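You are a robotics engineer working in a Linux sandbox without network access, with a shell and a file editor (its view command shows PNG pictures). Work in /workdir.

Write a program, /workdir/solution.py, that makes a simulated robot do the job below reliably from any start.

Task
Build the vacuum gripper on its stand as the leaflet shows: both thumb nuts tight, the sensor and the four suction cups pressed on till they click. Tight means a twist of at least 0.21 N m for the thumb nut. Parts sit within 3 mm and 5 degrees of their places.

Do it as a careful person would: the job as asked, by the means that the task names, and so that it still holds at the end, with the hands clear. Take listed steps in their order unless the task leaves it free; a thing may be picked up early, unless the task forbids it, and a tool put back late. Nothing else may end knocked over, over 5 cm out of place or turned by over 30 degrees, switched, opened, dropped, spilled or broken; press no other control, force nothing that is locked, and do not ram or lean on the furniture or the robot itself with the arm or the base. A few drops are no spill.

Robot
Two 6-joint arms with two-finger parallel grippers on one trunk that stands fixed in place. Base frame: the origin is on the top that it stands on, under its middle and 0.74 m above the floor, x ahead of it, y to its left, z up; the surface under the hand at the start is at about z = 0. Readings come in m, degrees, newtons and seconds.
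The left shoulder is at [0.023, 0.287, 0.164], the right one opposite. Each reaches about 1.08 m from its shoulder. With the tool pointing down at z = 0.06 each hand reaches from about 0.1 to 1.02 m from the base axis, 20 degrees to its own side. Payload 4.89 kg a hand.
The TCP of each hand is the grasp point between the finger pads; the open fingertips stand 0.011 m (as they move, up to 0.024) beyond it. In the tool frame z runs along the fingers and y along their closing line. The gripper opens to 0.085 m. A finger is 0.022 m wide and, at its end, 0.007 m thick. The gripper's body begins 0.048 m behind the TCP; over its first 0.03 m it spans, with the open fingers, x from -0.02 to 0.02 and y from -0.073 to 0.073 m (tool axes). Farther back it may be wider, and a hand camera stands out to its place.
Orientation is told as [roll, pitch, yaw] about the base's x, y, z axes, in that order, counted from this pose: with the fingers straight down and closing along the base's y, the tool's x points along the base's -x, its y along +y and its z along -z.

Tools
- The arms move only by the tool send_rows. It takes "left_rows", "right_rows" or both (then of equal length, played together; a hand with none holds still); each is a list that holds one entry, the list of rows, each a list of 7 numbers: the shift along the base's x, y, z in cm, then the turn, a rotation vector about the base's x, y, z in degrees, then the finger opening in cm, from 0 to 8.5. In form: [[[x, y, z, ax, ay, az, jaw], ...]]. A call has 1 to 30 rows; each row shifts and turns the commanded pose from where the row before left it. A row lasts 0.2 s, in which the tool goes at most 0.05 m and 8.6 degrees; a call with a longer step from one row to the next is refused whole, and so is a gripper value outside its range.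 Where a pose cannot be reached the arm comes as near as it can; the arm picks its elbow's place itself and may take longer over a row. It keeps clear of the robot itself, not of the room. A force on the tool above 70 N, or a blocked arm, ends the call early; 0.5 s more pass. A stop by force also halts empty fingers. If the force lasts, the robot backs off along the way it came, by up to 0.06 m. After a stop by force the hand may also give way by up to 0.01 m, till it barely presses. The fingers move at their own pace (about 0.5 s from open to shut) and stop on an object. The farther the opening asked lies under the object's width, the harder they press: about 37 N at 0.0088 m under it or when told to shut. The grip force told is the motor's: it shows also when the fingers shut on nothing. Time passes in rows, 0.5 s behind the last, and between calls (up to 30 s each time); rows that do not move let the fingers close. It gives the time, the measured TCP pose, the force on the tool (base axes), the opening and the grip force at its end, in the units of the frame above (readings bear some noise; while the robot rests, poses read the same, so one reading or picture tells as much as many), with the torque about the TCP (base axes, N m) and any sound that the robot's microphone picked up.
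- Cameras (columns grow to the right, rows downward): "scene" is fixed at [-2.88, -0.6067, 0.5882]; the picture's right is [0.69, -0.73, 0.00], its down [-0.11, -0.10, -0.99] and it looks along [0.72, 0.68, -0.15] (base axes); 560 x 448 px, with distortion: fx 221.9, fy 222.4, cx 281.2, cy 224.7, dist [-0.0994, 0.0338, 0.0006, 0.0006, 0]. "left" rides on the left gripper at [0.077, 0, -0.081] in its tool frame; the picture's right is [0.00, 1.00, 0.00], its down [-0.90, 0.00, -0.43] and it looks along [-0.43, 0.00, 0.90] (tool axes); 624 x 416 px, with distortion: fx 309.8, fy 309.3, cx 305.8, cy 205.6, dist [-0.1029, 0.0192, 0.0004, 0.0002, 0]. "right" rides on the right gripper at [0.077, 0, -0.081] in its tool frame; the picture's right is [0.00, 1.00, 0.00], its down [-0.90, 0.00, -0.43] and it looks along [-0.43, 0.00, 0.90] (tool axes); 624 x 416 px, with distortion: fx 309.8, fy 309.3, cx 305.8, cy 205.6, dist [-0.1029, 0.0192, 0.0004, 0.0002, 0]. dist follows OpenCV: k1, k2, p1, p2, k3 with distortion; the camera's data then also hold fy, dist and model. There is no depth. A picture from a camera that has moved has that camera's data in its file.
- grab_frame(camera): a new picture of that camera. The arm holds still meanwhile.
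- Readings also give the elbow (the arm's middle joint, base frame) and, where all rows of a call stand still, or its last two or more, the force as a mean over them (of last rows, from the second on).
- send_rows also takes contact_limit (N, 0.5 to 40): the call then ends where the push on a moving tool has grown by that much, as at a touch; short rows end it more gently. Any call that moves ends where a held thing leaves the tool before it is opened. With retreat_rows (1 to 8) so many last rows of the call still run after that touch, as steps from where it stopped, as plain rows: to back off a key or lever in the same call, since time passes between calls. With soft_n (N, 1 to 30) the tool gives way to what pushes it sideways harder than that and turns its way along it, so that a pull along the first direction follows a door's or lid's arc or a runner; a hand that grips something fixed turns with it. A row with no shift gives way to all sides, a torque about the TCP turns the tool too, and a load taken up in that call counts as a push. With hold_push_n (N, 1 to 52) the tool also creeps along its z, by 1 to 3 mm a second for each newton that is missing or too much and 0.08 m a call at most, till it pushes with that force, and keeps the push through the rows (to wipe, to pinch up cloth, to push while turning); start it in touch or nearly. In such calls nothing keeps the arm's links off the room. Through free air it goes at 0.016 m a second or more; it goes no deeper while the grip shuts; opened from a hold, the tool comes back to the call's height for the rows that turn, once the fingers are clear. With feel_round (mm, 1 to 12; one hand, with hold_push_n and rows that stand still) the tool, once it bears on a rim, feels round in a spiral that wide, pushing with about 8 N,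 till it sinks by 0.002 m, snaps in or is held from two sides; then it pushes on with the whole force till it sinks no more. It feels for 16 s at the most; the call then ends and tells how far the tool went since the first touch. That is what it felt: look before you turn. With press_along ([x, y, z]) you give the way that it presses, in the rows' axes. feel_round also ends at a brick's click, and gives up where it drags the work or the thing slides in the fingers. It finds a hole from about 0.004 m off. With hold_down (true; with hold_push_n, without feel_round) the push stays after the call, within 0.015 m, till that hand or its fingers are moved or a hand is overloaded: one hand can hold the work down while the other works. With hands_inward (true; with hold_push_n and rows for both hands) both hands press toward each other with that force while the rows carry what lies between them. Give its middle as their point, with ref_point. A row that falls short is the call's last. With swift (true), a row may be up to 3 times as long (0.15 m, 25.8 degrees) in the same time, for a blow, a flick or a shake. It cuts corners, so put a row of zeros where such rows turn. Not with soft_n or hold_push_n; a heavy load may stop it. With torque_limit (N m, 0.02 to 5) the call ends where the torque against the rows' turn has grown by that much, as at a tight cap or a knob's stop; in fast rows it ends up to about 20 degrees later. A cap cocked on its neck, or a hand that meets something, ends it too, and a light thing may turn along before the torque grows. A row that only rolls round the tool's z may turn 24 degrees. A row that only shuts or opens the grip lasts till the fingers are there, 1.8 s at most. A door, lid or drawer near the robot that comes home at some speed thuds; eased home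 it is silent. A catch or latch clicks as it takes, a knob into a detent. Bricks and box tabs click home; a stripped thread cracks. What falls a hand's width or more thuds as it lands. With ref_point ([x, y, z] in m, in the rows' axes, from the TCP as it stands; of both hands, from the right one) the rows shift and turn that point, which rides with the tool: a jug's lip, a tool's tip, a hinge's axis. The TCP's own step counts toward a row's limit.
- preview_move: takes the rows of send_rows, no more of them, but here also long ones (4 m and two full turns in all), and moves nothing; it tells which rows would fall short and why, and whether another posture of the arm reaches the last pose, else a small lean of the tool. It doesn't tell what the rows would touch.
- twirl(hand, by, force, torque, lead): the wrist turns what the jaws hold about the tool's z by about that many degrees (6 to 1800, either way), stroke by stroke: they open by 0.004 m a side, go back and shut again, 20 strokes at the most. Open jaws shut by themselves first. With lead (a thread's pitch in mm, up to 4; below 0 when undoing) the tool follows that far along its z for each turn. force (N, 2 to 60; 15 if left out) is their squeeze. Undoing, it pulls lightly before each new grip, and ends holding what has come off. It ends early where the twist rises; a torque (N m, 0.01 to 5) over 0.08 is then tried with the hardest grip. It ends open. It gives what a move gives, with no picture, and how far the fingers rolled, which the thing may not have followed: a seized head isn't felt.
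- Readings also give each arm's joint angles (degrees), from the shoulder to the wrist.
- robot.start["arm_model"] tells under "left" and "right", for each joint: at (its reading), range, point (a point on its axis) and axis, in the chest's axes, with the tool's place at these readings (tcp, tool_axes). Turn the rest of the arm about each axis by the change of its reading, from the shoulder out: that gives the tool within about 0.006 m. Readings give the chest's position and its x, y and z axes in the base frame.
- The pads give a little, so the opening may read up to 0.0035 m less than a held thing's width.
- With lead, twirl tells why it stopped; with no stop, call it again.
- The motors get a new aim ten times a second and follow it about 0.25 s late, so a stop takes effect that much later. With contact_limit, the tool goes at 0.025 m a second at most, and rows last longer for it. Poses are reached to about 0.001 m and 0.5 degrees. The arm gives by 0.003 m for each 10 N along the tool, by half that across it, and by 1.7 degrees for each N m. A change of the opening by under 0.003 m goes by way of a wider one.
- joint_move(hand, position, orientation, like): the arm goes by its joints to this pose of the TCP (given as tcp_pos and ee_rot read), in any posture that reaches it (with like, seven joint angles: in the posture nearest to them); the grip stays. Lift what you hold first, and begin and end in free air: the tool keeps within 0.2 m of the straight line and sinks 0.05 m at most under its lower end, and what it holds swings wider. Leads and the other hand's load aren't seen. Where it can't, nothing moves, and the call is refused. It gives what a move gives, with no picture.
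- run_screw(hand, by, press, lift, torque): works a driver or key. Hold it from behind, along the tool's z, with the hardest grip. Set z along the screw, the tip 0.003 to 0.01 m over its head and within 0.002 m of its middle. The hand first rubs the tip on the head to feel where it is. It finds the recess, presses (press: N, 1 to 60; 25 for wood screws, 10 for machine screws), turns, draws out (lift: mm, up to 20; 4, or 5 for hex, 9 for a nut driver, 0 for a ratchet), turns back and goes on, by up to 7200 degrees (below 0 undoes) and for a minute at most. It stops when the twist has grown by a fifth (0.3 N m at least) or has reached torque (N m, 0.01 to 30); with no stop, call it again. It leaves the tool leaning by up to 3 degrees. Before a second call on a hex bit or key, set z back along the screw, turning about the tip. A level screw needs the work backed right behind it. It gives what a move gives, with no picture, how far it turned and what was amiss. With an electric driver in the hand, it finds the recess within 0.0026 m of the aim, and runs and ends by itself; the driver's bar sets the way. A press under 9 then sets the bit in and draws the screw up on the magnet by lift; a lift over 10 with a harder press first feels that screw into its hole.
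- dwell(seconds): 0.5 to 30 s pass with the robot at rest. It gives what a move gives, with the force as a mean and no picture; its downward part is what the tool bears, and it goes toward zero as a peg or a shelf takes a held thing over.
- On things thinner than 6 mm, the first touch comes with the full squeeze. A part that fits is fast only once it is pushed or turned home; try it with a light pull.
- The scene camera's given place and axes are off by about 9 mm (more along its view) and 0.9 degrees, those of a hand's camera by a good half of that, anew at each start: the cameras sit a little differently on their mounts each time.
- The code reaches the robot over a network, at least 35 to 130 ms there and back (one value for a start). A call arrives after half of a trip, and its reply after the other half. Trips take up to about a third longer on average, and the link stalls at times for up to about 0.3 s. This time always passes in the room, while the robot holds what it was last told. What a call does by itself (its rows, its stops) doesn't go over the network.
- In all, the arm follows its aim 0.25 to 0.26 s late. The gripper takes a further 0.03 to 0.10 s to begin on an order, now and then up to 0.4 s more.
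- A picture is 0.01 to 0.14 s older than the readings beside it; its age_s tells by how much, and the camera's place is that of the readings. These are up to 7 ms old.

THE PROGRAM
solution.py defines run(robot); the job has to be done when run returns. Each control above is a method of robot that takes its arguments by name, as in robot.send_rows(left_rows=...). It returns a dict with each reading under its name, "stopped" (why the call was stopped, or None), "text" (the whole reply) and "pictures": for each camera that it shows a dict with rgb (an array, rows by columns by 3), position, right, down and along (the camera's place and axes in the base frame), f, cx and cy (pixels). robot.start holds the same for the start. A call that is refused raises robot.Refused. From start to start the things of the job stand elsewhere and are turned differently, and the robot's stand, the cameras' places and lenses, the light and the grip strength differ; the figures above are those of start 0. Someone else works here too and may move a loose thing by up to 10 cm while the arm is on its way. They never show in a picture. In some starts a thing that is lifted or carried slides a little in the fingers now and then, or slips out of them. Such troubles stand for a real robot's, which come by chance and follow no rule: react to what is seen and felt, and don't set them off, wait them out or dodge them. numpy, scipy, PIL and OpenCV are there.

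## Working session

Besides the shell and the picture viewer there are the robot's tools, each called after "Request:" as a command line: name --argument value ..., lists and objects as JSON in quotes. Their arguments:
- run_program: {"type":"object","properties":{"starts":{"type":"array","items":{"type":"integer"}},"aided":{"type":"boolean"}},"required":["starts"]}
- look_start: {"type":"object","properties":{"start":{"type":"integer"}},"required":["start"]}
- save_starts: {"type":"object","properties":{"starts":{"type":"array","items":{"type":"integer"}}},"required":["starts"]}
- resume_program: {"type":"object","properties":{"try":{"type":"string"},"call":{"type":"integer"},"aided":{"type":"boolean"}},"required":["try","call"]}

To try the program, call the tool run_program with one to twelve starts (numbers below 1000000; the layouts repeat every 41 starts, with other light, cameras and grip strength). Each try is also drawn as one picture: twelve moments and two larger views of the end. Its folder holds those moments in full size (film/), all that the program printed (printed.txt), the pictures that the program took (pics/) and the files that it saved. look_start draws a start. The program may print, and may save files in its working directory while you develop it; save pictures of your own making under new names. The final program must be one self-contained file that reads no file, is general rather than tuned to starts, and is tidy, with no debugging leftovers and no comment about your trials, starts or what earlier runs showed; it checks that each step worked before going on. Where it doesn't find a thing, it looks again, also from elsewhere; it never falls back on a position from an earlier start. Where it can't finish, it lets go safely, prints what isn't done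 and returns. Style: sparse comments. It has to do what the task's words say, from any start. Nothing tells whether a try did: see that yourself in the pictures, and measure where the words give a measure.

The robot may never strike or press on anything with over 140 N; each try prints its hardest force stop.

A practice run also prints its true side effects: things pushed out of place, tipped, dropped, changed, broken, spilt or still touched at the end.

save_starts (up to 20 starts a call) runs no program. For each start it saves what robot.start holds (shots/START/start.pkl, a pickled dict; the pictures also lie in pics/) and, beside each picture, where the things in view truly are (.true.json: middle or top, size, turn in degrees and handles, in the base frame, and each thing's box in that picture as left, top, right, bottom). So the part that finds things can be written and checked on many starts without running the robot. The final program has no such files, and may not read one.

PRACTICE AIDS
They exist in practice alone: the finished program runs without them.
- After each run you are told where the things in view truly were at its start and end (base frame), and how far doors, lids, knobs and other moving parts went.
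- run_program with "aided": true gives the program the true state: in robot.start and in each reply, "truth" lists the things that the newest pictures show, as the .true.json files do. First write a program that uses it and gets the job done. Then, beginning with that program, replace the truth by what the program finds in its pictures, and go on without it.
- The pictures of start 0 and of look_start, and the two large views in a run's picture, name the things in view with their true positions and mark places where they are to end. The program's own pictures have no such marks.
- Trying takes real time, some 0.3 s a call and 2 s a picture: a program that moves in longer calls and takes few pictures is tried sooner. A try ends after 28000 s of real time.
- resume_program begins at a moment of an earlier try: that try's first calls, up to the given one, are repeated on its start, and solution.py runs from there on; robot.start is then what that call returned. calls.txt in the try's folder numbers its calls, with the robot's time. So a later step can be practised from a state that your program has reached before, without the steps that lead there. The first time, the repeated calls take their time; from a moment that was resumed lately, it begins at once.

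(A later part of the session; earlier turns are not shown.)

```bash
cd /workdir && sed -n 1,420p solution.py
```

```text
"""Build the vacuum gripper: frame on the stand, two thumb nuts, the sensor and four suction cups.

The hand cameras survey the table and are calibrated on the stand. Each part is measured again before it is
gripped and goes on by feel. A part that falls or has been moved is looked for, stood upright and fetched again.
"""
from collections import namedtuple
from contextlib import suppress
from functools import lru_cache
from itertools import compress, product
from operator import itemgetter

import cv2
import numpy as np
from scipy.ndimage import map_coordinates, maximum_filter
from scipy.optimize import least_squares
from scipy.sparse.csgraph import shortest_path
from scipy.spatial.transform import Rotation

HANDS = ("left", "right")
UP = np.array([0.0, 0.0, 1.0])

# Sizes in metres. A part is held at the height "hold" of its axis, with the TCP "back" behind that place.
# Its silhouette is looked for at the tilts (degrees).
Shape = namedtuple("Shape", "radius height hold back count tilts")
SHAPES = {
    "frame": Shape(0.139, 0.034, 0.0125, 0.015, 1, (0,)),
    "nut": Shape(0.015, 0.019, 0.017, 0.012, 2, (90,)),
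    "sensor": Shape(0.0125, 0.038, 0.027, 0.013, 1, (0, 90, 180)),
    "cup": Shape(0.023, 0.042, 0.031, 0.004, 4, (0, 64, 84, 180)),
}
# The round parts as convex pieces, each a list of rings (height, radius).
PROFILES = {
    "nut": [[(0, 0.009), (0.007, 0.009)], [(0.007, 0.0148), (0.019, 0.0148)]],
    "sensor": [[(0, 0.008), (0.013, 0.009)], [(0.013, 0.0125), (0.036, 0.0125), (0.038, 0.009)]],
    "cup": [[(0, 0.012), (0.013, 0.012)], [(0.013, 0.012), (0.018, 0.0205), (0.023, 0.014)],
            [(0.023, 0.014), (0.028, 0.0205), (0.034, 0.015)], [(0.034, 0.015), (0.0415, 0.0228)]],
}
PLATE_TOP, DISC_RADIUS, DISC_TOP, STUD_TOP, STUD_X = 0.006, 0.063, 0.046, 0.070, 0.05
BAR_TOP, SOCKET_TOP, CUP_SEAT, BARB_TOP = 0.016, 0.028, 0.022, 0.034
BARBS = list(product((-0.105, 0.105), (-0.0525, 0.0525)))
FRAME_BARS = ((0.0, 0.09, 0.017), (-0.105, 0.015, 0.07), (0.105, 0.015, 0.07))


class Trouble(Exception):
    """A step did not work out; it may be tried again."""


class NoWay(Trouble):
    """An arm cannot get there, though nothing was touched."""


# ---------------------------------------------------------------- geometry

def turn(yaw):
    c, s = np.cos(yaw), np.sin(yaw)
    return np.array([[c, -s, 0], [s, c, 0], [0, 0, 1]])


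def rotvec(vector):
    return Rotation.from_rotvec(vector).as_matrix()


class Pose:
    def __init__(self, p, R=np.eye(3)):
        self.p, self.R = np.array(p, float), R

    def __matmul__(self, other):
        return Pose(self(other.p), self.R @ other.R)

    def __call__(self, points):
        return np.asarray(points) @ self.R.T + self.p

    def inverse(self):
        return Pose(-self.R.T @ self.p, self.R.T)

    def shifted(self, shift):
        return Pose(self.p + shift, self.R)

    def raised(self, height):
        return self.shifted(height * UP)

    def backed(self, distance):
        """A tool's pose drawn back along its fingers."""
        return self.shifted(-distance * self.R[:, 2])

    def step_to(self, other):
        return np.r_[other.p - self.p, Rotation.from_matrix(other.R @ self.R.T).as_rotvec()]

    def stepped(self, step):
        return Pose(self.p + step[:3], rotvec(step[3:]) @ self.R)

    @property
    def yaw(self):
        return np.arctan2(-self.R[0, 1], self.R[1, 1])

    @property
    def tilt(self):
        return np.arccos(np.clip(self.R[2, 2], -1, 1))

    @property
    def upright(self):
        return self.tilt < 0.01


def flat(x, y, yaw=0.0, z=0.0):
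    return Pose([x, y, z], turn(yaw))


def tipped(angle):
    return Pose([0, 0, 0], rotvec([0, angle, 0]))


def tool_rotation(yaw, lean=0.0):
    """Fingers down; a positive lean tips them toward the camera's side."""
    return turn(yaw) @ rotvec([0, lean, 0]) @ np.diag([-1.0, 1.0, -1.0])


def apart(a, b):
    return float(np.hypot(a[0] - b[0], a[1] - b[1]))


def block(pose, x, y, half_x, half_y, rounding, bottom, top):
    """An upright box with rounded corners, given in the axes of a flat pose."""
    cx, cy, z = pose([x, y, 0])
    return [cx, cy, pose.yaw, half_x, half_y, rounding, z + bottom, z + top]


def block_distance(points, blocks):
    b = np.array(blocks)
    dx, dy, z = points[..., 0, None] - b[:, 0], points[..., 1, None] - b[:, 1], points[..., 2, None]
    c, s = np.cos(b[:, 2]), np.sin(b[:, 2])
    u, v = abs(c * dx + s * dy) - b[:, 3], abs(c * dy - s * dx) - b[:, 4]
    side = np.hypot(np.maximum(u, 0), np.maximum(v, 0)) + np.minimum(np.maximum(u, v), 0) - b[:, 5]
    level = np.maximum(b[:, 6] - z, z - b[:, 7])
    outside = np.hypot(np.maximum(side, 0), np.maximum(level, 0))
    return (outside + np.minimum(np.maximum(side, level), 0)).min(-1)


def in_sight(point, eye, blocks):
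    return block_distance(point + np.linspace(0, 0.6, 40)[:, None] * (eye - point), blocks).min() > 0.002


def circle(x, y, z, radius, count):
    """Points and tangents."""
    angles = np.linspace(0, 2 * np.pi, count, endpoint=False)
    out = np.c_[np.cos(angles), np.sin(angles), 0 * angles]
    return [x, y, z] + radius * out, np.cross(UP, out)


def block_points(b):
    """Points round a block's foot and top."""
    x, y, yaw, half_x, half_y, rounding, bottom, top = b
    out = circle(0, 0, 0, 1, 64)[0]
    ring = flat(x, y, yaw)(out / abs(out).max(1, keepdims=True) * [half_x, half_y, 0] + rounding * out)
    return np.vstack([ring + bottom * UP, ring + top * UP])


@lru_cache
def pieces_of(kind):
    """Convex point sets that make up a part, in its own axes."""
    if kind == "frame":
        return [block_points(b)[::8] for b in blocks_of(kind, flat(0, 0))[:len(FRAME_BARS)]]
    return [np.vstack([circle(0, 0, z, radius, 20)[0] for z, radius in rings]) for rings in PROFILES[kind]]


def points_of(kind, pose):
    return pose(np.vstack(pieces_of(kind)))


def middle_of(kind, pose):
    return pose(SHAPES[kind].height / 2 * UP)


def laid(kind, pose, level=0.0):
    """The pose raised or lowered until the part touches that level."""
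    return pose.raised(level - points_of(kind, pose)[:, 2].min())


def overturned(kind, pose):
    return pose @ tipped(np.pi).raised(SHAPES[kind].height)


def blocks_of(kind, pose):
    if not pose.upright:
        if kind == "frame":
            return [block(flat(*pose(ball[:3])[:2]), 0, 0, 0, 0, ball[3], 0, pose(ball[:3])[2] + ball[3])
                    for ball in balls_of(kind)]
        points = points_of(kind, pose)
        middle, size, angle = cv2.minAreaRect(points[:, :2].astype(np.float32))
        half_x, half_y = np.array(size) / 2 - 0.006
        return [block(flat(*middle, np.radians(angle)), 0, 0, half_x, half_y, 0.006, 0, points[:, 2].max())]
    if kind == "frame":
        return ([block(pose, x, 0, hx, hy, 0, 0, BAR_TOP) for x, hx, hy in FRAME_BARS]
                + [block(pose, x, y, 0, 0, 0.008, 0, BARB_TOP) for x, y in BARBS]
                + [block(pose, 0, 0, 0, 0, 0.015, 0, SOCKET_TOP)])
    if kind == "stand":
        return ([block(pose, 0, 0, 0.08, 0.05, 0, 0, PLATE_TOP), block(pose, 0, 0, 0, 0, 0.04, 0, DISC_TOP),
                 block(pose, 0, 0, 0, 0, DISC_RADIUS, 0.03, DISC_TOP)]
                + [block(pose, x, y, 0, 0, 0.008, 0, 0.014) for x, y in product((-0.068, 0.068), (-0.038, 0.038))]
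                + [block(pose, x, 0, 0, 0, 0.004, DISC_TOP, STUD_TOP) for x in (-STUD_X, STUD_X)])
    if kind == "leaflet":
        return [block(pose, 0.097 + 0.075 * f, 0, 0.097 - 0.075 * f, 0.215, 0.012, 0, 0.265 * f + 0.04)
                for f in np.arange(0.06, 1, 0.125)]
    if kind == "rest":
        return [block(pose, 0, 0, 0, 0, 0.029, 0, 0.013)]
    return [block(pose, 0, 0, 0, 0, SHAPES[kind].radius, 0, SHAPES[kind].height)]


def balls_of(kind):
    """Spheres (x, y, z, radius) that cover a part, in its own axes."""
    if kind != "frame":
        shape = SHAPES[kind]
        return np.array([[0, 0, shape.height / 2, max(shape.radius, shape.height / 2) + 0.002]])
    bar = [[x, 0, 0.014, 0.02] for x in np.linspace(-0.075, 0.075, 7)]
    ends = [[x, y, 0.014, 0.021] for x in (-0.105, 0.105) for y in np.linspace(-0.056, 0.056, 5)]
    return np.array(bar + ends)


def fingertip(opening):
    """How far the fingertips stand beyond the TCP."""
    return np.sqrt(0.057 ** 2 - (opening / 2 - 0.005) ** 2) - 0.032


PALM = 5


@lru_cache(1000)
def gripper_balls(opening):
    """Spheres that cover the gripper, in the tool's axes; the first PALM of them its body and its camera."""
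    tip, half = fingertip(opening), opening / 2
    balls = [[0.082, 0, -0.098, 0.021], [0.052, 0, -0.114, 0.012], [-0.042, 0, -0.1, 0.024]]
    balls += [[0, 0, z, 0.04] for z in (-0.125, -0.165)]
    for s in (-1, 1):
        balls += [[x, s * (half + 0.006), tip - z, 0.007] for x in (-0.005, 0.005) for z in (0.007, 0.018, 0.03)]
        balls += [[0, s * (half + 0.008), tip - 0.043, 0.013], [0, s * (half + 0.018), tip - 0.06, 0.016],
                  [0, s * (0.04 + 0.4 * half), tip - 0.078, 0.016], [0, s * (0.046 + 0.2 * half), tip - 0.096, 0.017],
                  [0, s * 0.02, -0.073, 0.026]]
    return np.array(balls)


def span(kind, held):
    """The width of a part between the fingers, for its pose in the tool's axes."""
    return 2 * FRAME_BARS[0][2] if kind == "frame" else round(np.ptp(points_of(kind, held)[:, 1]), 3)


def opening_for(kind, held):
    return span(kind, held) + 0.021


def ways_up(part, tool):
    """The directions that point up when a held part is upright, on its side and upside down."""
    axis, fingers = part.R[:, 2], tool.R[:, 2]
    side = axis * (axis @ fingers) - fingers
    return axis, side / (np.linalg.norm(side) + 1e-6), -axis


def way_up(pose):
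    return int(np.digitize(pose.tilt, (0.6, 2.4)))


def rests(kind, held, spare=0.002):
    """The poses in which a part that is held like this can be set down at the origin, the most upright first."""
    balls = gripper_balls(span(kind, held))
    for up in ways_up(held, flat(0, 0)):
        room = balls[:, :3] @ up - balls[:, 3] - (points_of(kind, held) @ up).min()
        if up[2] < -0.45 and room.min() > spare and room[:PALM].min() > spare + 0.004:
            x, y, z = held.R.T @ up
            pose = tipped(-np.arctan2(np.hypot(x, y), z)) @ flat(0, 0, -np.arctan2(y, x))
            yield laid(kind, pose.shifted(-middle_of(kind, pose)))


def grasp_of(kind, pose, yaw=0.0, lean=0.0, offset=0.0):
    """The tool's pose on a part. The fingertips clear the ground; with no offset also after a quarter turn."""
    shape, points = SHAPES[kind], points_of(kind, pose)
    level = pose.R if kind == "frame" or pose.upright else turn(np.arctan2(*pose.R[1::-1, 2]))
    hold = min(shape.hold, shape.height / 2) if offset else shape.hold
    tool = Pose(pose(hold * UP) + offset * level @ turn(yaw)[:, 0], level @ tool_rotation(yaw, lean)).backed(shape.back)
    across = (points - tool.p) @ tool.R[:, 1]
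    tool = tool.shifted(tool.R[:, 1] * (across.min() + across.max()) / 2)
    for up in [level[:, 2]] + ([] if offset else [ways_up(pose, tool)[max(way_up(pose) - 1, 0)]]):
        lack = (points @ up).min() + 0.0035 - (tool([[-0.011, 0, 0.024], [0.011, 0, 0.024]]) @ up).min()
        tool = tool.shifted(max(lack, 0) * up)
    return tool


MAST = np.array([[0, 0, 0.018, 0.054], [0, 0, 0.06, 0.04]]
                + [[x, y, 0.098, 0.015] for x in np.linspace(-0.1, 0.062, 10) for y in (-0.014, 0.014)]
                + [[-0.11 * (z - 0.1), 0, z, 0.022] for z in np.arange(0.13, 0.8, 0.03)])


class Arm:
    """Kinematics of one arm in its elbow-up posture; the left arm mirrors the right one."""
    UPPER, FORE, OFFSET, WRIST, HAND = 0.425, 0.392, 0.134, 0.1, 0.242
    RADII = np.array([0.075, 0.062, 0.062, 0.062, 0.062] + [0.048] * 5 + [0.06] * 4
                     + [0.042] * 6 + [0.04] * 7)
    INNER, OUTER, WRIST_AND_PALM = slice(0, 10), slice(22, None), slice(20, len(RADII) + PALM)

    def __init__(self, hand, start):
        model = start["arm_model"][hand]
        self.base = np.array(model["point"][0]) + start["chest position"]
        self.limits = np.radians(np.delete(model["range"], 2, 0) + np.array([4, -4]))
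        self.mirror = np.array([1, -1 if hand == "left" else 1, 1])

    def solve(self, pose):
        """The joint angles for a pose of the tool, or None."""
        x, z = pose.R[:, 0] * self.mirror, pose.R[:, 2] * self.mirror
        centre = (pose.p - self.base) * self.mirror - self.HAND * z
        reach = np.hypot(*centre[:2])
        if reach < self.OFFSET + 0.03:
            return None
        q1 = np.arctan2(centre[1], centre[0]) - np.arcsin(self.OFFSET / reach)
        out, side = turn(q1).T[:2]
        slope = np.arctan2(-z[2], z @ out)
        link = np.sin(slope) * out + np.cos(slope) * UP
        wrist = centre - self.WRIST * link
        a, b = wrist @ out, wrist[2]
        bend = (a * a + b * b - self.UPPER ** 2 - self.FORE ** 2) / (2 * self.UPPER * self.FORE)
        if abs(bend) > 0.95 and bend > 0 or bend < -1:
            return None
        q3 = np.arccos(bend)
        q2 = np.arctan2(a, b) - np.arctan2(self.FORE * np.sin(q3), self.UPPER + self.FORE * bend)
        q = np.array([q1, q2, q3, q2 + q3 - slope + np.pi / 2, np.arccos(z @ side),
                      np.arctan2(x @ np.cross(link, z), -x @ link)])
        return q if np.all((q > self.limits[:, 0]) & (q < self.limits[:, 1])) else None

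    def links(self, joints):
        """For rows of joint angles: the centres of the arm's spheres, the TCP and the tool's axes."""
        q1, q2, q3, q4, q5, q6 = np.atleast_2d(joints).T[..., None]
        out, side = np.hstack([np.cos(q1), np.sin(q1), 0 * q1]), np.hstack([-np.sin(q1), np.cos(q1), 0 * q1])

        def along(angle):
            return np.sin(angle) * out + np.cos(angle) * UP

        elbow = self.UPPER * along(q2)
        wrist = elbow + self.FORE * along(q2 + q3)
        link = along(q2 + q3 - q4 + np.pi / 2)
        z = np.sin(q5) * along(q2 + q3 - q4 + np.pi) + np.cos(q5) * side
        x = np.sin(q6) * np.cross(link, z) - np.cos(q6) * link
        centre = wrist + self.OFFSET * side + self.WRIST * link
        balls = [0 * out - h * UP for h in (0.14, 0.07, 0)] + [0.075 * side, 0.145 * side]
        balls += [0.138 * side + f * elbow for f in np.linspace(0.18, 0.85, 5)]
        balls += [elbow + s * side for s in (0.145, 0.09, 0.04, 0)]
        balls += [elbow + f * (wrist - elbow) + 0.007 * side for f in np.linspace(0.18, 1, 6)]
        balls += [wrist + s * side for s in (-0.02, 0.07)] + [centre - s * link for s in (0.115, 0.06)]
        balls += [centre + s * z for s in (-0.035, 0, 0.04)]
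        x, z = x * self.mirror, z * self.mirror
        return (np.stack(balls, 1) * self.mirror + self.base,
                centre * self.mirror + self.base + self.HAND * z, np.stack([x, np.cross(z, x), z], -1))

    def pose(self, joints):
        _, tcp, axes = self.links(joints)
        return Pose(tcp[0], axes[0])

    def balls(self, joints, tool_balls):
        centres, tcp, axes = self.links(joints)
        tool = tool_balls[:, :3] @ axes.transpose(0, 2, 1) + tcp[:, None]
        return np.concatenate([centres, tool], 1), np.r_[self.RADII, tool_balls[:, 3]]


# ---------------------------------------------------------------- vision

CELL, BEHIND = 0.004, -1e3
GRID = np.stack(np.meshgrid(np.arange(-0.12, 0.78, CELL), np.arange(-0.95, 0.95, CELL), indexing="ij"), -1)
Seen = namedtuple("Seen", "kind pose score")
first = itemgetter(0)


def camera_of(picture):
    u, _, vt = np.linalg.svd(np.array([picture["right"], picture["down"], picture["along"]]).T)
    return Pose(picture["position"], u @ vt)


class View:
    """A hand camera's picture. The mount (shift and turn of the camera) is shared by all its views."""

    def __init__(self, picture, mount, robot_balls):
        self.rgb = picture["rgb"].astype(np.float32)
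        self.given, self.mount = camera_of(picture), mount
        self.focal = np.array([picture["f"], picture["fy"]])
        self.middle, self.dist = np.array([picture["cx"], picture["cy"]]), picture["dist"]
        self.clear = self.free_of(*robot_balls)
        self.colours = self.classify()

    def camera(self, mount=None):
        mount = self.mount if mount is None else mount
        return self.given @ Pose(mount[:3], rotvec(mount[3:]))

    def project(self, points, mount=None):
        local = self.camera(mount).inverse()(points)
        x, y = np.moveaxis(local[..., :2] / np.maximum(local[..., 2:], 1e-3), -1, 0)
        k1, k2, p1, p2 = self.dist[:4]
        r2 = x * x + y * y
        gain = 1 + k1 * np.minimum(r2, 2.5) + k2 * np.minimum(r2, 2.5) ** 2
        bent = np.stack([x * gain + 2 * p1 * x * y + p2 * (r2 + 2 * x * x),
                         y * gain + p1 * (r2 + 2 * y * y) + 2 * p2 * x * y], -1)
        return np.where(local[..., 2:] > 1e-3, bent * self.focal + self.middle, BEHIND)

    def onto(self, column, row, z):
        """The point at height z that a pixel shows."""
        camera = self.camera()
        pixel = (np.array([[[column, row]]], float) - self.middle) / self.focal
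        ray = camera.R @ np.r_[cv2.undistortPoints(pixel, np.eye(3), np.array(self.dist, float)).ravel(), 1]
        return camera.p + ray * (z - camera.p[2]) / min(ray[2], -1e-3)

    def cover(self, pieces):
        """The pixels that convex point sets cover."""
        mask = np.zeros(self.rgb.shape[:2], np.uint8)
        pixels = np.clip(16 * self.project(np.vstack(pieces)), -5e4, 5e4)
        for piece in np.split(pixels, np.cumsum([len(points) for points in pieces[:-1]])):
            piece = piece[(piece != 16 * BEHIND).any(1)]
            if len(piece) > 2:
                cv2.fillConvexPoly(mask, cv2.convexHull(piece.astype(np.int32)), 1, shift=4)
        return mask

    def beside(self, blocks):
        return 1 - self.cover([block_points(b) for b in blocks]) if blocks else 1

    def free_of(self, centres, radii):
        """The pixels that the robot's spheres do not cover."""
        camera, rims = self.camera(), []
```

Request:
run_program --starts '[20,21,22,23]'

```text
start 20: the program ran to its end; ended at 760 s after 279 calls; force stops 0; side effects: none; picture: runs/034_start20/film.png
truly, at the start (base frame, m): gripper frame middle [0.206, 0.251, 0.017], turned -104.0 degrees; thumb nut middle [0.428, -0.409, 0.01], turned 46.0 degrees; thumb nut middle [0.338, -0.173, 0.01], turned 116.0 degrees; suction cup middle [0.33, -0.5, 0.021], turned 178.0 degrees; suction cup middle [0.421, -0.118, 0.021], turned -143.0 degrees; suction cup middle [0.109, -0.155, 0.021], turned 132.0 degrees; sensor rest middle [0.4, -0.26, 0.007], turned -90.0 degrees; leaflet middle [0.633, -0.083, 0.133], turned -84.0 degrees; parts bin middle [0.675, -0.46, 0.038], turned -92.0 degrees; parts bin middle [0.675, -0.6, 0.038], turned -87.0 degrees
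truly, at the end (base frame, m): gripper frame middle [0.296, 0.0, 0.063], turned -90.0 degrees; thumb nut middle [0.295, -0.05, 0.071], turned 135.0 degrees; thumb nut middle [0.295, 0.05, 0.071], turned 139.0 degrees; carton sensor middle [0.296, 0.0, 0.081], turned -152.0 degrees; suction cup middle [0.243, -0.105, 0.089], turned 6.0 degrees; suction cup middle [0.347, -0.105, 0.089], turned -122.0 degrees; suction cup middle [0.348, 0.105, 0.089], turned -119.0 degrees; suction cup middle [0.244, 0.105, 0.089], turned 155.0 degrees; leaflet middle [0.633, -0.083, 0.133], turned -84.0 degrees; sensor rest middle [0.4, -0.26, 0.007], turned -90.0 degrees
Trying again: the sensor slipped out of the fingers.
The vacuum gripper is built.

start 21: the program ran to its end; ended at 818 s after 295 calls; force stops 0; side effects: none; picture: runs/034_start21/film.png
truly, at the start (base frame, m): gripper frame middle [0.397, 0.252, 0.017], turned -91.0 degrees; leaflet middle [0.602, 0.105, 0.133], turned -89.0 degrees; parts bin middle [0.625, -0.31, 0.038], turned -92.0 degrees; parts bin middle [0.625, -0.45, 0.038], turned -87.0 degrees
truly, at the end (base frame, m): gripper frame middle [0.245, 0.151, 0.063], turned -90.0 degrees; thumb nut middle [0.245, 0.2, 0.071], turned -11.0 degrees; thumb nut middle [0.245, 0.1, 0.071], turned -122.0 degrees; carton sensor middle [0.245, 0.151, 0.081], turned -17.0 degrees; suction cup middle [0.193, 0.256, 0.089], turned -148.0 degrees; suction cup middle [0.192, 0.046, 0.089], turned -164.0 degrees; suction cup middle [0.296, 0.045, 0.089], turned 173.0 degrees; suction cup middle [0.297, 0.255, 0.089], turned 159.0 degrees; leaflet middle [0.602, 0.105, 0.133], turned -89.0 degrees; sensor rest middle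 [0.35, -0.11, 0.007], turned -90.0 degrees
The vacuum gripper is built.

start 22: the program ran to its end; ended at 778 s after 284 calls; force stops 0; side effects: none; picture: runs/034_start22/film.png
truly, at the start (base frame, m): gripper frame middle [0.255, 0.334, 0.017], turned 125.0 degrees; thumb nut middle [0.484, -0.146, 0.01], turned -145.0 degrees; carton sensor middle [0.408, -0.148, 0.019], turned 121.0 degrees; suction cup middle [0.53, -0.237, 0.021], turned -19.0 degrees; suction cup middle [0.187, -0.245, 0.021], turned -38.0 degrees; suction cup middle [0.213, -0.141, 0.021], turned -8.0 degrees; suction cup middle [0.035, -0.209, 0.021], turned 47.0 degrees; leaflet middle [0.561, 0.113, 0.133], turned -99.0 degrees; parts bin middle [0.625, -0.46, 0.038], turned -92.0 degrees; parts bin middle [0.625, -0.6, 0.038], turned -87.0 degrees; sensor rest middle [0.35, -0.26, 0.007], turned -90.0 degrees
truly, at the end (base frame, m): gripper frame middle [0.244, 0.001, 0.063], turned 90.0 degrees; thumb nut middle [0.245, -0.05, 0.071], turned 31.0 degrees; thumb nut middle [0.245, 0.05, 0.071], turned 169.0 degrees; carton sensor middle [0.244, 0.001, 0.081], turned 165.0 degrees; suction cup middle [0.296, -0.104, 0.089], turned -3.0 degrees; suction cup middle [0.193, 0.107, 0.089], turned -8.0 degrees; suction cup middle [0.297, 0.106, 0.089], turned 66.0 degrees; suction cup middle [0.192, -0.103, 0.089], turned 47.0 degrees; sensor rest middle [0.35, -0.26, 0.007], turned -90.0 degrees; leaflet middle [0.561, 0.113, 0.133], turned -99.0 degrees
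The vacuum gripper is built.

start 23: the program ran to its end; ended at 799 s after 289 calls; force stops 0; side effects: none; picture: runs/034_start23/film.png
truly, at the start (base frame, m): gripper frame middle [0.288, 0.286, 0.017], turned -64.0 degrees; thumb nut middle [0.202, -0.173, 0.01], turned -96.0 degrees; thumb nut middle [0.037, -0.165, 0.01], turned -124.0 degrees; carton sensor middle [0.248, -0.103, 0.019], turned -86.0 degrees; suction cup middle [0.49, 0.024, 0.021], turned -98.0 degrees; suction cup middle [0.308, -0.097, 0.021], turned 10.0 degrees; suction cup middle [0.422, -0.288, 0.021], turned -12.0 degrees; suction cup middle [0.415, 0.061, 0.021], turned -129.0 degrees; leaflet middle [0.666, 0.007, 0.133], turned -89.0 degrees; parts bin middle [0.675, -0.41, 0.038], turned -92.0 degrees; sensor rest middle [0.4, -0.21, 0.007], turned -90.0 degrees
truly, at the end (base frame, m): gripper frame middle [0.295, 0.051, 0.063], turned -90.0 degrees; thumb nut middle [0.295, 0.0, 0.071], turned -61.0 degrees; thumb nut middle [0.295, 0.1, 0.071], turned -121.0 degrees; carton sensor middle [0.295, 0.051, 0.081], turned -77.0 degrees; suction cup middle [0.243, 0.156, 0.089], turned -98.0 degrees; suction cup middle [0.347, -0.054, 0.089], turned -19.0 degrees; suction cup middle [0.347, 0.156, 0.089], turned 62.0 degrees; suction cup middle [0.243, -0.054, 0.089], turned -175.0 degrees; sensor rest middle [0.4, -0.21, 0.007], turned -90.0 degrees; leaflet middle [0.666, 0.007, 0.133], turned -89.0 degrees
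Trying again: the sensor does not lie as it did.
The vacuum gripper is built.
```

View /workdir/runs/034_start20/film.png

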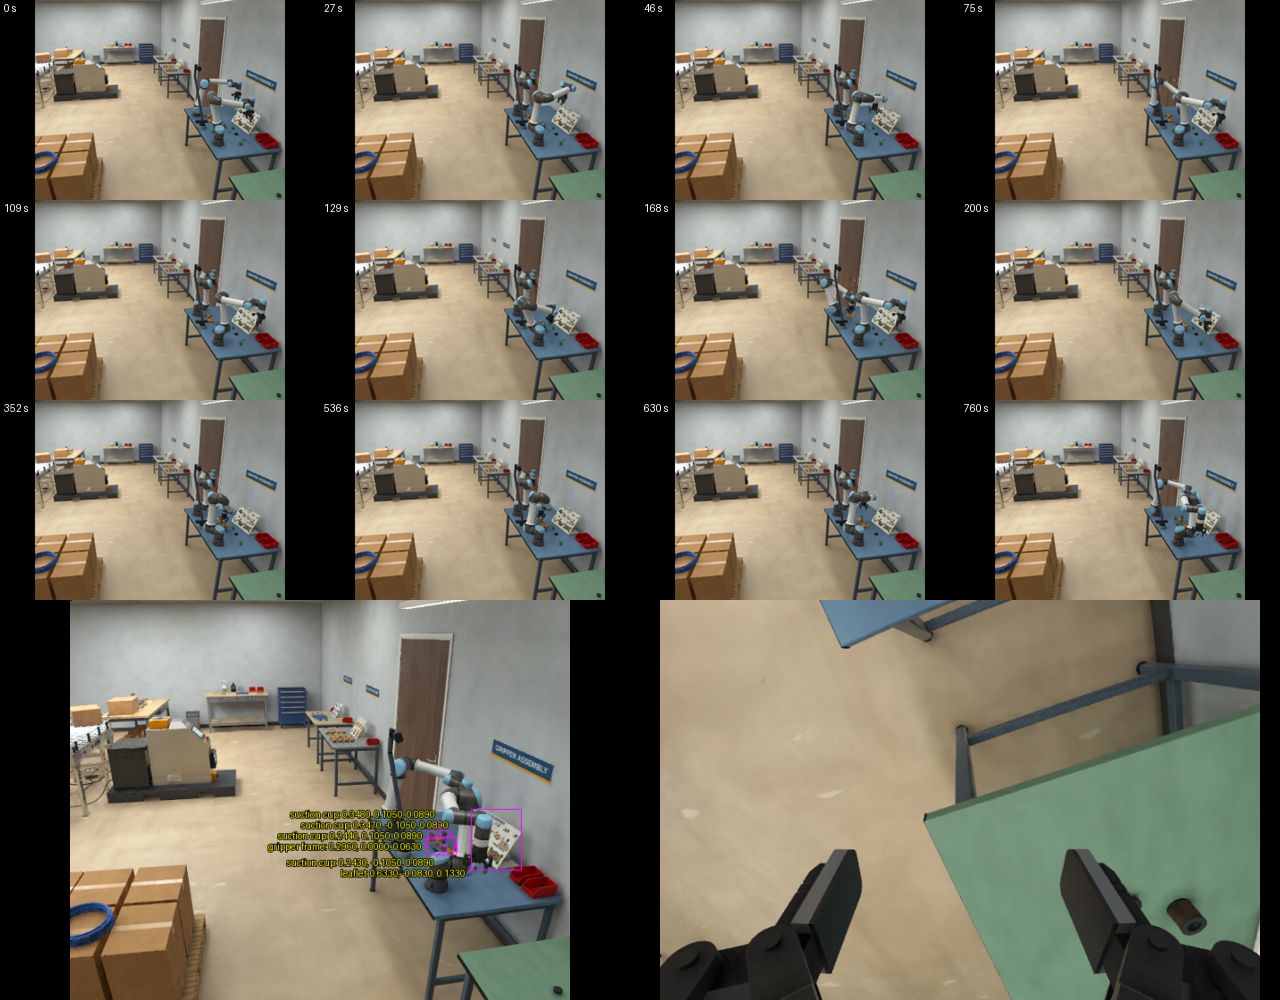

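```bash
cd /workdir && sed -n 420,900p solution.py
```

```text
        camera, rims = self.camera(), []
        margin = 0.003 if self.mount.any() else 0.009
        for centre, radius in zip(centres, radii):
            ray = centre - camera.p
            if ray @ camera.R[:, 2] > 1.3 * radius:
                axes = np.linalg.svd(ray[None])[2][[1, 2, 0]]
                rim = centre + circle(0, 0, 0, 1.1 * radius + margin, 16)[0] @ axes
                if (camera.inverse()(rim)[:, 2] > 0.005).all():
                    rims.append(rim)
        return 1 - self.cover(rims).astype(np.float32)

    def classify(self):
        """Colour masks, with the table's own colour as the white balance."""
        smooth = cv2.GaussianBlur(self.rgb, (0, 0), 0.8) + 2
        r, g, b = np.moveaxis(smooth, -1, 0)
        bluish = (b > 1.25 * r) & (b > g) & (g > r) & (b > 50)
        table = np.median(smooth[bluish], 0) if bluish.mean() > 0.02 else np.array([90, 115, 138])
        r, g, b = np.moveaxis(np.log(smooth / table), -1, 0)
        red, blue = r - g, b - g
        warm, violet = 0.75 * red - 0.66 * blue, 0.66 * red + 0.75 * blue
        grey = (warm > 0.11) & (warm < 0.55) & (abs(violet) < 0.13)
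        masks = {
            "table": (abs(warm) < 0.11) & (abs(violet) < 0.08) & (abs(g) < 0.9),
            "grey": grey, "paper": grey & (g > 0.15),
            "green": (violet < -0.35) & (red < 0.1),
            "orange": (red > 0.42) & (blue < -0.55) & (red < 1.1),
            "red": (red > 0.85) & (blue > -0.5),
            "blue": blue > 0.16,
        }
        masks = {name: mask * self.clear for name, mask in masks.items()}
        return dict(masks, clear=self.clear)

    def sample(self, names, points):
        pixels = self.project(points).astype(np.float32)
        pixels = pixels.reshape(-1, pixels.shape[-2], 2)
        return [cv2.remap(self.colours[name], pixels, None, cv2.INTER_LINEAR).reshape(points.shape[:-1])
                for name in names]

    def from_above(self, names, z):
        """The masks as maps of the table's grid, for things at height z."""
        return self.sample(names, np.dstack([GRID, np.full(GRID.shape[:2], z)]))

    def evidence(self, kind, known, alike):
        """Positive where a pixel shows such a part, negative where it shows the ground.

        Within the known blocks metal counts for nothing, within those that look alike no colour does."""
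        c = self.colours
        metal = cv2.morphologyEx(c["grey"], cv2.MORPH_CLOSE, np.ones((3, 3)))
        metal = cv2.morphologyEx(metal, cv2.MORPH_OPEN, np.ones((4, 4))) * self.beside(known)
        own = {"cup": c["green"], "sensor": np.max([c["blue"], c["red"], 0.5 * metal], 0),
               "nut": metal, "frame": c["orange"]}[kind]
        ground = np.maximum(c["table"], c["orange"]) * (0.4 if kind == "nut" else 0.8) + 0.2
        return np.where(own > 0, own * self.beside(alike), -ground) * self.clear

    def contrast(self, pixels, normals):
        """The colour step across the given lines; 0 where the picture does not show them."""
        def colour(at):
            return np.stack([map_coordinates(self.rgb[..., c], [at[..., 1], at[..., 0]], order=1, mode="nearest")
                             for c in range(3)], -1)

        along = normals[..., ::-1] * [1, -1]
        step = sum(colour(pixels + k * along + 0.75 * normals) - colour(pixels + k * along - 0.75 * normals)
                   for k in (-0.7, 0.7))
        return np.linalg.norm(step, axis=-1) / 2

    def shows(self, pixels):
        return map_coordinates(self.clear, [pixels[..., 1], pixels[..., 0]], order=0) > 0.5

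    def edge_lines(self, kind, pose):
        """The model's edge points, their pixels and the edges' normals in the picture."""
        points, tangents = outline(kind, pose.inverse()(self.camera().p))
        pixels = self.project(pose(points))
        along = self.project(pose(points + 1e-4 * tangents)) - pixels + 1e-9
        return points, pixels, along[:, ::-1] * [1, -1] / np.linalg.norm(along, axis=1)[:, None]

    def edge_scores(self, kind, pose, shifts):
        """How strong the picture's edges are along the model's, for each shift of it."""
        points, _, normals = self.edge_lines(kind, pose)
        few = slice(None, None, 1 + len(points) // 90)
        pixels = self.project(pose(points[few]) + shifts[:, None])
        return (np.sqrt(np.minimum(self.contrast(pixels, normals[few]), 40)) * self.shows(pixels)).mean(1)

    def match(self, kind, pose, reach):
        """Pairs the model's edge points with the strongest edges within reach (pixels)."""
        points, pixels, normals = self.edge_lines(kind, pose)
        offsets = np.arange(-reach, reach + 0.01, 0.25)
        profile = self.contrast(pixels[:, None] + offsets[:, None] * normals[:, None], normals[:, None])
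        peak = profile[:, 1:-1].argmax(1) + 1
        a, b, c = (profile[np.arange(len(peak)), peak + k] for k in (-1, 0, 1))
        offset = offsets[peak] + 0.125 * (a - c) / np.minimum(a - 2 * b + c, -1e-6)
        shown = self.shows(pixels)
        good = shown & (b > 6) & (b >= a) & (b >= c)
        support = np.sum(good & (abs(offset) < 0.8)) / max(shown.sum(), 0.6 * len(points))
        return (points[good], (pixels + offset[:, None] * normals)[good], normals[good]), support


def prism(corners, top, eye, spacing):
    """The silhouette of a slab whose corners run anticlockwise."""
    lines = []
    for a, b in zip(np.array(corners), np.roll(corners, -1, 0)):
        length = np.linalg.norm(b - a)
        along = np.r_[b - a, 0] / length
        facing = np.cross(along, UP)[:2] @ (eye[:2] - a) > 0
        steps = np.arange(0.004, length - 0.003, spacing)[:, None]
        lines.append((np.r_[a, 0 if facing else top] + steps * along, np.tile(along, (len(steps), 1))))
    return lines


def outline(kind, eye):
    """Points and tangents of the edges that a thing shows to an eye, in the thing's own axes."""
    if kind == "nut" and eye[2] < 0:
        lines = [circle(0, 0, 0.007, 0.0135, 40), circle(0, 0, 0, 0.009, 16), circle(0, 0, 0, 0.0042, 24)]
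    elif kind == "nut":
        lines = [circle(0, 0, 0.019, 0.0135, 48), circle(0, 0, 0.019, 0.0042, 24)]
    elif kind == "sensor":
        lines = [circle(0, 0, 0.0372, 0.009, 40), circle(0, 0, 0.036, 0.0125, 32)]
    elif kind == "cup":
        lines = [circle(0, 0, 0.0415, 0.0228, 60), circle(0, 0, 0.035, 0.004, 24)]
    elif kind == "frame":
        half = [(-0.09, -0.017), (0.09, -0.017), (0.09, -0.07), (0.12, -0.07), (0.12, 0.07), (0.09, 0.07)]
        lines = prism(half + [(-x, -y) for x, y in half], BAR_TOP, eye, 0.005)
        lines += [circle(x, 0, BAR_TOP, 0.0046, 16) for x in (-STUD_X, STUD_X)]
        lines += [circle(x, y, BAR_TOP, 0.0024, 10) for x in (-0.105, 0.105) for y in (-0.009, 0.009)]
    else:
        points, tangents = circle(0, 0, DISC_TOP, DISC_RADIUS, 120)
        away = points[:, :2] @ eye[:2] < DISC_RADIUS ** 2
        lines = [(points[away], tangents[away])]
        plate = [(-0.08, -0.05), (0.08, -0.05), (0.08, 0.05), (-0.08, 0.05)]
        for points, tangents in prism(plate, PLATE_TOP, eye, 0.004):
            crossing = points + (eye - points) * ((DISC_TOP - points[:, 2:]) / (eye[2] - points[:, 2:]))
            free = np.hypot(*crossing.T[:2]) > DISC_RADIUS + 0.006
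            lines.append((points[free], tangents[free]))
    return np.vstack([line[0] for line in lines]), np.vstack([line[1] for line in lines])


def misfit(view, matches, pose, mount=None):
    points, pixels, normals = matches
    return ((view.project(pose(points), mount) - pixels) * normals).sum(1)


def robust_fit(residual, size, softness):
    return least_squares(residual, np.zeros(size), loss="cauchy", f_scale=softness, x_scale=1e-3, max_nfev=25).x


ROUND, FLAT, FREE = (0.02, 0.02, 0, 0, 0, 0), (0.02, 0.02, 0, 0, 0, 0.2), (0.02, 0.02, 0.02, 0.2, 0.2, 0.2)


def refine(views, kind, pose, freedom, reaches=(3, 1.5, 1.5)):
    """Fits a thing's edges to the pictures. The freedom is how far each of its six coordinates may give."""
    free = np.flatnonzero(freedom)
    start, spread = pose, np.array(freedom)[free]

    def moved(x):
        step = np.zeros(6)
        step[free] = x
        return pose.stepped(step)

    for reach in reaches:
        matches = [view.match(kind, pose, reach)[0] for view in views]
        drift = start.step_to(pose)[free]
        pose = moved(robust_fit(
            lambda x: np.concatenate([misfit(v, m, moved(x)) for v, m in zip(views, matches)]
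                                     + [0.3 * (drift + x) / spread]), len(free), reach / 5))
    return pose, float(np.mean([view.match(kind, pose, 1.5)[1] for view in views]))


def square(spread, step):
    axis = np.arange(-spread, spread + step, step)
    return np.array([(x, y, 0) for x, y in product(axis, axis)])


def locate(view, kind, guess, spread, turns=(0.0,)):
    """Searches round a guess for a thing that lies flat, then fits it."""
    shifts = square(spread, 1.2 * np.linalg.norm(guess.p - view.camera().p) / view.focal[0])
    best = (-1.0, guess)
    for angle in turns:
        pose = Pose(guess.p, turn(angle) @ guess.R)
        scores = view.edge_scores(kind, pose, shifts)
        if scores.max() > best[0]:
            best = (scores.max(), pose.shifted(shifts[scores.argmax()]))
    return refine([view], kind, best[1], FLAT if kind in ("frame", "stand") else ROUND)


def calibrate(views, poses, kind):
    """Finds the camera's mount and the thing's pose from views of it, each with its own fitted pose."""
    mount = views[0].mount
    pose = poses[0]
    spread = np.array([0.005] * 3 + [0.01] * 3)

    def moved(x):
        return pose.stepped(np.r_[x[6:8], 0, 0, 0, x[8]])

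    for reach in (4, 3, 1.5, 1.5):
        matches = [view.match(kind, own, reach)[0] for view, own in zip(views, poses)]
        x = robust_fit(
            lambda x: np.concatenate([misfit(v, m, moved(x), mount + x[:6]) for v, m in zip(views, matches)]
                                     + [0.3 * (mount + x[:6]) / spread]), 9, 5.0 if reach > 3 else reach / 5)
        mount += x[:6]
        pose = moved(x)
        poses = [pose] * len(views)
    return pose, float(np.median([view.match(kind, pose, 1.5)[1] for view in views]))


def find_slide(before, after, kind, held):
    """How far a held part has slid down its axis between two pictures, and how well they then agree."""
    shape = SHAPES[kind]
    axis = np.linspace(-1.05, 1.05, 160) * shape.radius
    top = np.stack(np.meshgrid(axis, axis, BAR_TOP if kind == "frame" else shape.height - 0.001), -1).reshape(-1, 3)
    top = top[(block_distance(top, blocks_of(kind, flat(0, 0))) < 0.001) & before.shows(before.project(held(top)))]

    def textures(view, slides):
        light = np.log(view.rgb + 10)
        detail = cv2.GaussianBlur(light, (0, 0), 1) - cv2.GaussianBlur(light, (0, 0), 3)
        pixels = view.project(held(top - slides[:, None, None] * UP)).astype(np.float32)
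        return cv2.remap(detail, pixels, None, cv2.INTER_LINEAR).reshape(len(slides), -1)

    slides = np.arange(-0.012, 0.022, 0.0005)
    agreement = np.corrcoef(textures(before, np.zeros(1)), textures(after, slides))[0, 1:]
    return slides[agreement.argmax()], agreement.max()


def silhouette_score(views, evidence, kind, pose):
    """How much of a part's silhouette the pictures bear out, from -1 to 1."""
    pieces = [pose(points) for points in pieces_of(kind)]
    return np.mean([cv2.mean(image, view.cover(pieces))[0] for view, image in zip(views, evidence)])


def fit_silhouette(views, evidence, kind, pose, steps, rounds):
    """A pattern search, in ever smaller steps, for the pose whose silhouette holds the most evidence."""
    middle = Pose(SHAPES[kind].height / 2 * UP)
    pose = pose @ middle

    def worth(candidate):
        candidate = candidate @ middle.inverse()
        pieces = [candidate(points) for points in pieces_of(kind)]
        masks = [view.cover(pieces) for view in views]
        return sum(cv2.mean(image, mask)[0] * cv2.countNonZero(mask) for image, mask in zip(evidence, masks))

    moves = [sign * move for move in np.diag(steps) if move.any() for sign in (1, -1)]
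    best = worth(pose)
    for scale in 0.5 ** np.arange(rounds):
        for _ in range(6):
            before = best
            for move in moves:
                value = worth(pose.stepped(scale * move))
                if value > best:
                    best, pose = value, pose.stepped(scale * move)
            if best == before:
                break
    return best, pose @ middle.inverse()


def find_flat_nut(views, near, levels, known):
    """The flat nut that the edges bear out best, and its support. Its metal mirrors whatever is round it."""
    fits = []
    for level in levels:
        upright, shifts = flat(*near[:2], z=level), square(0.06, 0.0015)
        free = block_distance(middle_of("nut", upright) + shifts, known) > 0.006
        for pose in (upright, overturned("nut", upright)):
            scores = free * sum(view.edge_scores("nut", pose, shifts) for view in views)
            fits.append(refine(views, "nut", pose.shifted(shifts[scores.argmax()]), ROUND))
    return max(fits, key=itemgetter(1))


def find_fallen(views, evidence, kind, near, levels):
    """A part's pose, whatever way up it lies on one of the levels. The frame may lie askew on other things."""
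    shape = SHAPES[kind]
    spots = square(0.06, 0.003) + [*near[:2], 0]
    sizes = [int(1.6 * shape.radius * view.focal[0] / np.linalg.norm(near - view.camera().p)) | 1 for view in views]
    blurred = [cv2.blur(np.maximum(image, 0), (size, size)) for image, size in zip(evidence, sizes)]
    steps = np.array([0.01, 0.01, 0, 0, 0, 0.2] if kind == "frame" else [0.004, 0.004, 0, 0, 0, 0.3])
    fits = []
    for level in levels:
        points = spots + (level + shape.height / 2) * UP
        votes = sum(map_coordinates(image, view.project(points).T[::-1], order=1)
                    for view, image in zip(views, blurred))
        point = points[(votes - 2 * np.linalg.norm(points - near, axis=1)).argmax()]
        for tilt in shape.tilts:
            for yaw in np.arange(8 if tilt % 180 or kind == "frame" else 1) * np.pi / 4:
                pose = flat(0, 0, yaw) @ tipped(np.radians(tilt))
                pose = laid(kind, pose.shifted(point - middle_of(kind, pose)), level)
                fits.append(fit_silhouette(views, evidence, kind, pose, steps, 2))
    fits = [fit_silhouette(views, evidence, kind, pose, steps / 3, 3) for _, pose in sorted(fits, key=first)[-4:]]
    pose = max(fits, key=first)[1]
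    if kind == "frame":
        askew = fit_silhouette(views, evidence, kind, pose, np.array([0.006] * 3 + [0.1] * 3), 4)[1]
        fits = [refine(views, kind, *start, (6, 3, 1.5)) for start in ((pose, FLAT), (askew, FREE))]
        return fits[fits[1][1] > fits[0][1] + 0.1][0]
    return pose


def stands_out(views, evidence, kind, pose):
    """Whether the pictures show the part's colour within its silhouette and little of it just outside."""
    middle = middle_of(kind, pose)
    rims = [view.cover([middle + 1.7 * (points_of(kind, pose) - middle)])
            - view.cover([middle + 1.2 * (points_of(kind, pose) - middle)]) for view in views]
    outside = np.mean([cv2.mean(np.maximum(image, 0), rim)[0] for image, rim in zip(evidence, rims)])
    return silhouette_score(views, evidence, kind, pose) - outside > 0.3


def find_patches(view, image, kind, on_table):
    """Places where the evidence shows something of about a part's size."""
    mask = cv2.morphologyEx((image > 0.6).astype(np.uint8), cv2.MORPH_OPEN, np.ones((3, 3)))
    _, _, stats, centres = cv2.connectedComponentsWithStats(cv2.dilate(mask, np.ones((3, 3))))
    for area, centre in zip(stats[1:, cv2.CC_STAT_AREA], centres[1:]):
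        point = view.onto(*centre, 0.018)
        if area > 40 and on_table(point):
            expected = view.cover([piece + point * [1, 1, 0] for piece in pieces_of(kind)]).sum()
            around = view.sample(["table", "orange"], circle(*point, SHAPES[kind].radius + 0.015, 48)[0])
            if 0.2 * expected < area < 2.5 * expected and (kind != "nut" or sum(around).mean() > 0.35):
                yield point


def kernel(inside, extent, yaw=0.0):
    """An averaging kernel over the region inside(x, y), turned by yaw."""
    n = int(extent / CELL) + 1
    a, b = CELL * np.mgrid[-n:n + 1, -n:n + 1]
    mask = inside(np.cos(yaw) * a + np.sin(yaw) * b, np.cos(yaw) * b - np.sin(yaw) * a).astype(np.float32)
    return mask / mask.sum()


def mean_over(image, weights):
    return cv2.filter2D(image, -1, weights, borderType=cv2.BORDER_CONSTANT)


def find_small(view):
    """Cups, nuts, the sensor and its rest: patches of their colour and size with bare table round them."""
    found = []
    eye = view.camera().p
    for kind, colour, z, radius in (("cup", "green", 0.028, 0.023), ("sensor", "blue", 0.027, 0.0125),
                                    ("nut", "grey", 0.014, 0.015), ("rest", "grey", 0.008, 0.026)):
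        mask = cv2.morphologyEx(view.colours[colour].astype(np.uint8), cv2.MORPH_CLOSE, np.ones((3, 3), np.uint8))
        for contour in cv2.findContours(mask, cv2.RETR_EXTERNAL, cv2.CHAIN_APPROX_SIMPLE)[0]:
            cv2.fillPoly(mask, [cv2.convexHull(contour) if kind == "sensor" else contour], 1)
        depth = cv2.GaussianBlur(cv2.distanceTransform(mask, cv2.DIST_L2, cv2.DIST_MASK_PRECISE), (0, 0), 0.7)
        for row, column in np.argwhere((depth > 3) & (depth == maximum_filter(depth, 11))):
            point = view.onto(column, row, z)
            steep = apart(point, eye) / eye[2]
            size = (depth[row, column] + 0.3) * view.camera().inverse()(point)[2] / view.focal[0] / radius
            if steep > 1.3 or not 0.7 < size < 1.35:
                continue
            inner, near, far = (circle(*point, r, 48)[0] for r in (0.7 * radius, radius + 0.004, radius + 0.02))
            if kind != "sensor" and view.sample([colour], inner)[0].mean() < 0.7:
                continue
            table, clear, same = (m.mean() for m in view.sample(["table", "clear", colour], far))
            bare = table / max(clear, 0.6)
            inside = (abs(view.project(far) / view.middle - 1) < 1).all()
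            if inside and bare > 0.45 and same < 0.2 and view.sample(["clear"], near)[0].mean() > 0.8:
                found.append(Seen(kind, flat(*point[:2]), bare - 0.4 * steep))
    return found


def blend(views, names, z):
    """Maps of how often a cell shows each colour, among the views that see it."""
    *sums, count = sum(np.array(view.from_above(list(names) + ["clear"], z)) for view in views)
    return [total / np.maximum(count, 1) for total in sums]


def best_template(kind, layers, extent, yaws, valid=True):
    """The flat pose at which the weighted means of the maps over their regions sum highest."""
    best = Seen(kind, None, 0.0)
    for yaw in yaws:
        score = valid * sum(weight * mean_over(image, kernel(inside, extent, yaw)) for image, inside, weight in layers)
        cell = np.unravel_index(score.argmax(), score.shape)
        if score[cell] > best.score:
            best = Seen(kind, flat(*GRID[cell], yaw), float(score[cell]))
    return best


def find_frame(views):
    def bars(x, y, margin=0.0):
        return np.any([(abs(x - c) < hx + margin) & (abs(y) < hy + margin) for c, hx, hy in FRAME_BARS], 0)

    orange, = blend(views, ["orange"], 0.012)
    layers = [(orange, bars, 1.0), (orange, lambda x, y: bars(x, y, 0.025) & ~bars(x, y, 0.008), -1.0)]
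    return best_template("frame", layers, 0.175, np.radians(np.arange(0, 180, 4)))


def find_stand(views):
    grey, table = blend(views, ["grey", "table"], DISC_TOP)
    layers = [(grey, lambda x, y: np.hypot(x, y) < DISC_RADIUS, 0.6),
              (table, lambda x, y: abs(np.hypot(x, y) - 0.085) < 0.015, 0.4)]
    return best_template("stand", layers, 0.1, [0.0])


def find_leaflet(views):
    """The middle of the leaflet's foot, with x pointing to its back."""
    paper, table = blend(views, ["paper", "table"], 0.0)
    layers = [(paper, lambda x, y: (x > 0) & (x < 0.03) & (abs(y) < 0.21), 0.5),
              (table, lambda x, y: (x < 0) & (x > -0.03) & (abs(y) < 0.21), 0.3),
              (table, lambda x, y: (abs(x - 0.015) < 0.02) & (abs(abs(y) - 0.235) < 0.02), 0.2)]
    return best_template("leaflet", layers, 0.26, np.radians(np.arange(-40, 41, 2.5)), GRID[..., 0] < 0.68)


def find_furniture(views):
    """Blocks for the leaflet and the red bins."""
    leaflet = find_leaflet(views)
    blocks = blocks_of("leaflet", leaflet.pose) if leaflet.score > 0.5 else []
    red = sum(view.from_above(["red"], 0.07)[0] * view.from_above(["red"], 0.01)[0] for view in views) > 0.5
    red = cv2.morphologyEx(red.astype(np.uint8), cv2.MORPH_CLOSE, np.ones((15, 15), np.uint8))
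    for contour in cv2.findContours(red, cv2.RETR_EXTERNAL, cv2.CHAIN_APPROX_SIMPLE)[0]:
        if cv2.contourArea(contour) * CELL ** 2 > 0.001:
            cells = GRID[contour[:, 0, 1], contour[:, 0, 0]].astype(np.float32)
            middle, size, angle = cv2.minAreaRect(cells)
            blocks.append(block(flat(*middle, np.radians(angle)), 0, 0, size[0] / 2, size[1] / 2, 0.015, 0, 0.085))
    return blocks


# ---------------------------------------------------------------- moving

OPEN, HOVER = 0.085, 0.12
PARKS = [np.radians([swing, -12, 97, 85, 90, 0]) for swing in (-55, -110, -160)]
TABLE = block(flat(0, 0), 0, 0, 2, 2, 0, -1, 0)
Stance = namedtuple("Stance", "cost hand pose load park")


class Thing:
    def __init__(self, kind, pose, score=0.0, loose=True):
        self.kind, self.pose, self.score, self.loose = kind, pose, score, loose


def gap(centres, radii, other_centres, other_radii):
    distances = np.linalg.norm(centres[:, :, None] - other_centres[..., None, :, :], axis=-1)
    return (distances - radii[:, None] - other_radii).min((1, 2))


class Cell:
    """The robot, what it knows of the table, and moves that keep clear of it."""

    def __init__(self, robot):
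        self.robot, self.state = robot, robot.start
        self.arms = {hand: Arm(hand, robot.start) for hand in HANDS}
        self.mounts = {hand: np.zeros(6) for hand in HANDS}
        self.jaws = dict.fromkeys(HANDS, OPEN)
        self.loads = dict.fromkeys(HANDS)  # held things, their poses in the tool's axes
        self.things = []
        self.lost = None  # a thing that has to be looked for, at its last known pose
        # Cautious guesses until the table has been seen:
        self.furniture = [block(flat(0, 0), 0.8, 0, 0.5, 2, 0, 0, 0.27)]
        self.wall = max(0.6, *(self.tool(hand).p[0] + 0.08 for hand in HANDS))
        self.sounds = []
        self.misses = []  # stances that did not work out
        self.random = np.random.default_rng(0)

    def call(self, control, **arguments):
        try:
            self.state = getattr(self.robot, control)(**arguments)
        except self.robot.Refused as refusal:
            raise Trouble(f"{control} was refused: {refusal}")
        self.sounds.append(str(self.state.get("heard") or ""))
        return self.state["stopped"]

    def tool(self, hand):
        R = Rotation.from_euler("xyz", self.state[hand + "_ee_rot"], degrees=True).as_matrix()
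        return Pose(self.state[hand + "_tcp_pos"], R @ tool_rotation(0))

    def joints(self, hand):
        return np.radians(np.delete(self.state[hand + "_joint angles"], 2))

    def width(self, hand):
        return float(np.clip(self.state[hand + "_gripper_width"], 0, OPEN))

    @staticmethod
    def other(hand):
        return HANDS[1 - HANDS.index(hand)]

    @staticmethod
    def tool_balls(opening, load=None):
        if load is None:
            return gripper_balls(opening)
        balls = balls_of(load.kind)
        return np.vstack([gripper_balls(opening), np.c_[load.pose(balls[:, :3]), balls[:, 3]]])

    def clutter(self, *without):
        return self.furniture + [b for t in self.things if t not in without for b in blocks_of(t.kind, t.pose)]

    def blocks(self, *without):
        """All that is in the way, the table first."""
        return [TABLE, block(flat(self.wall, 0), 1, 0, 1, 2, 0, -1, 2)] + self.clutter(*without)

    def body(self, hand, joints=None):
```

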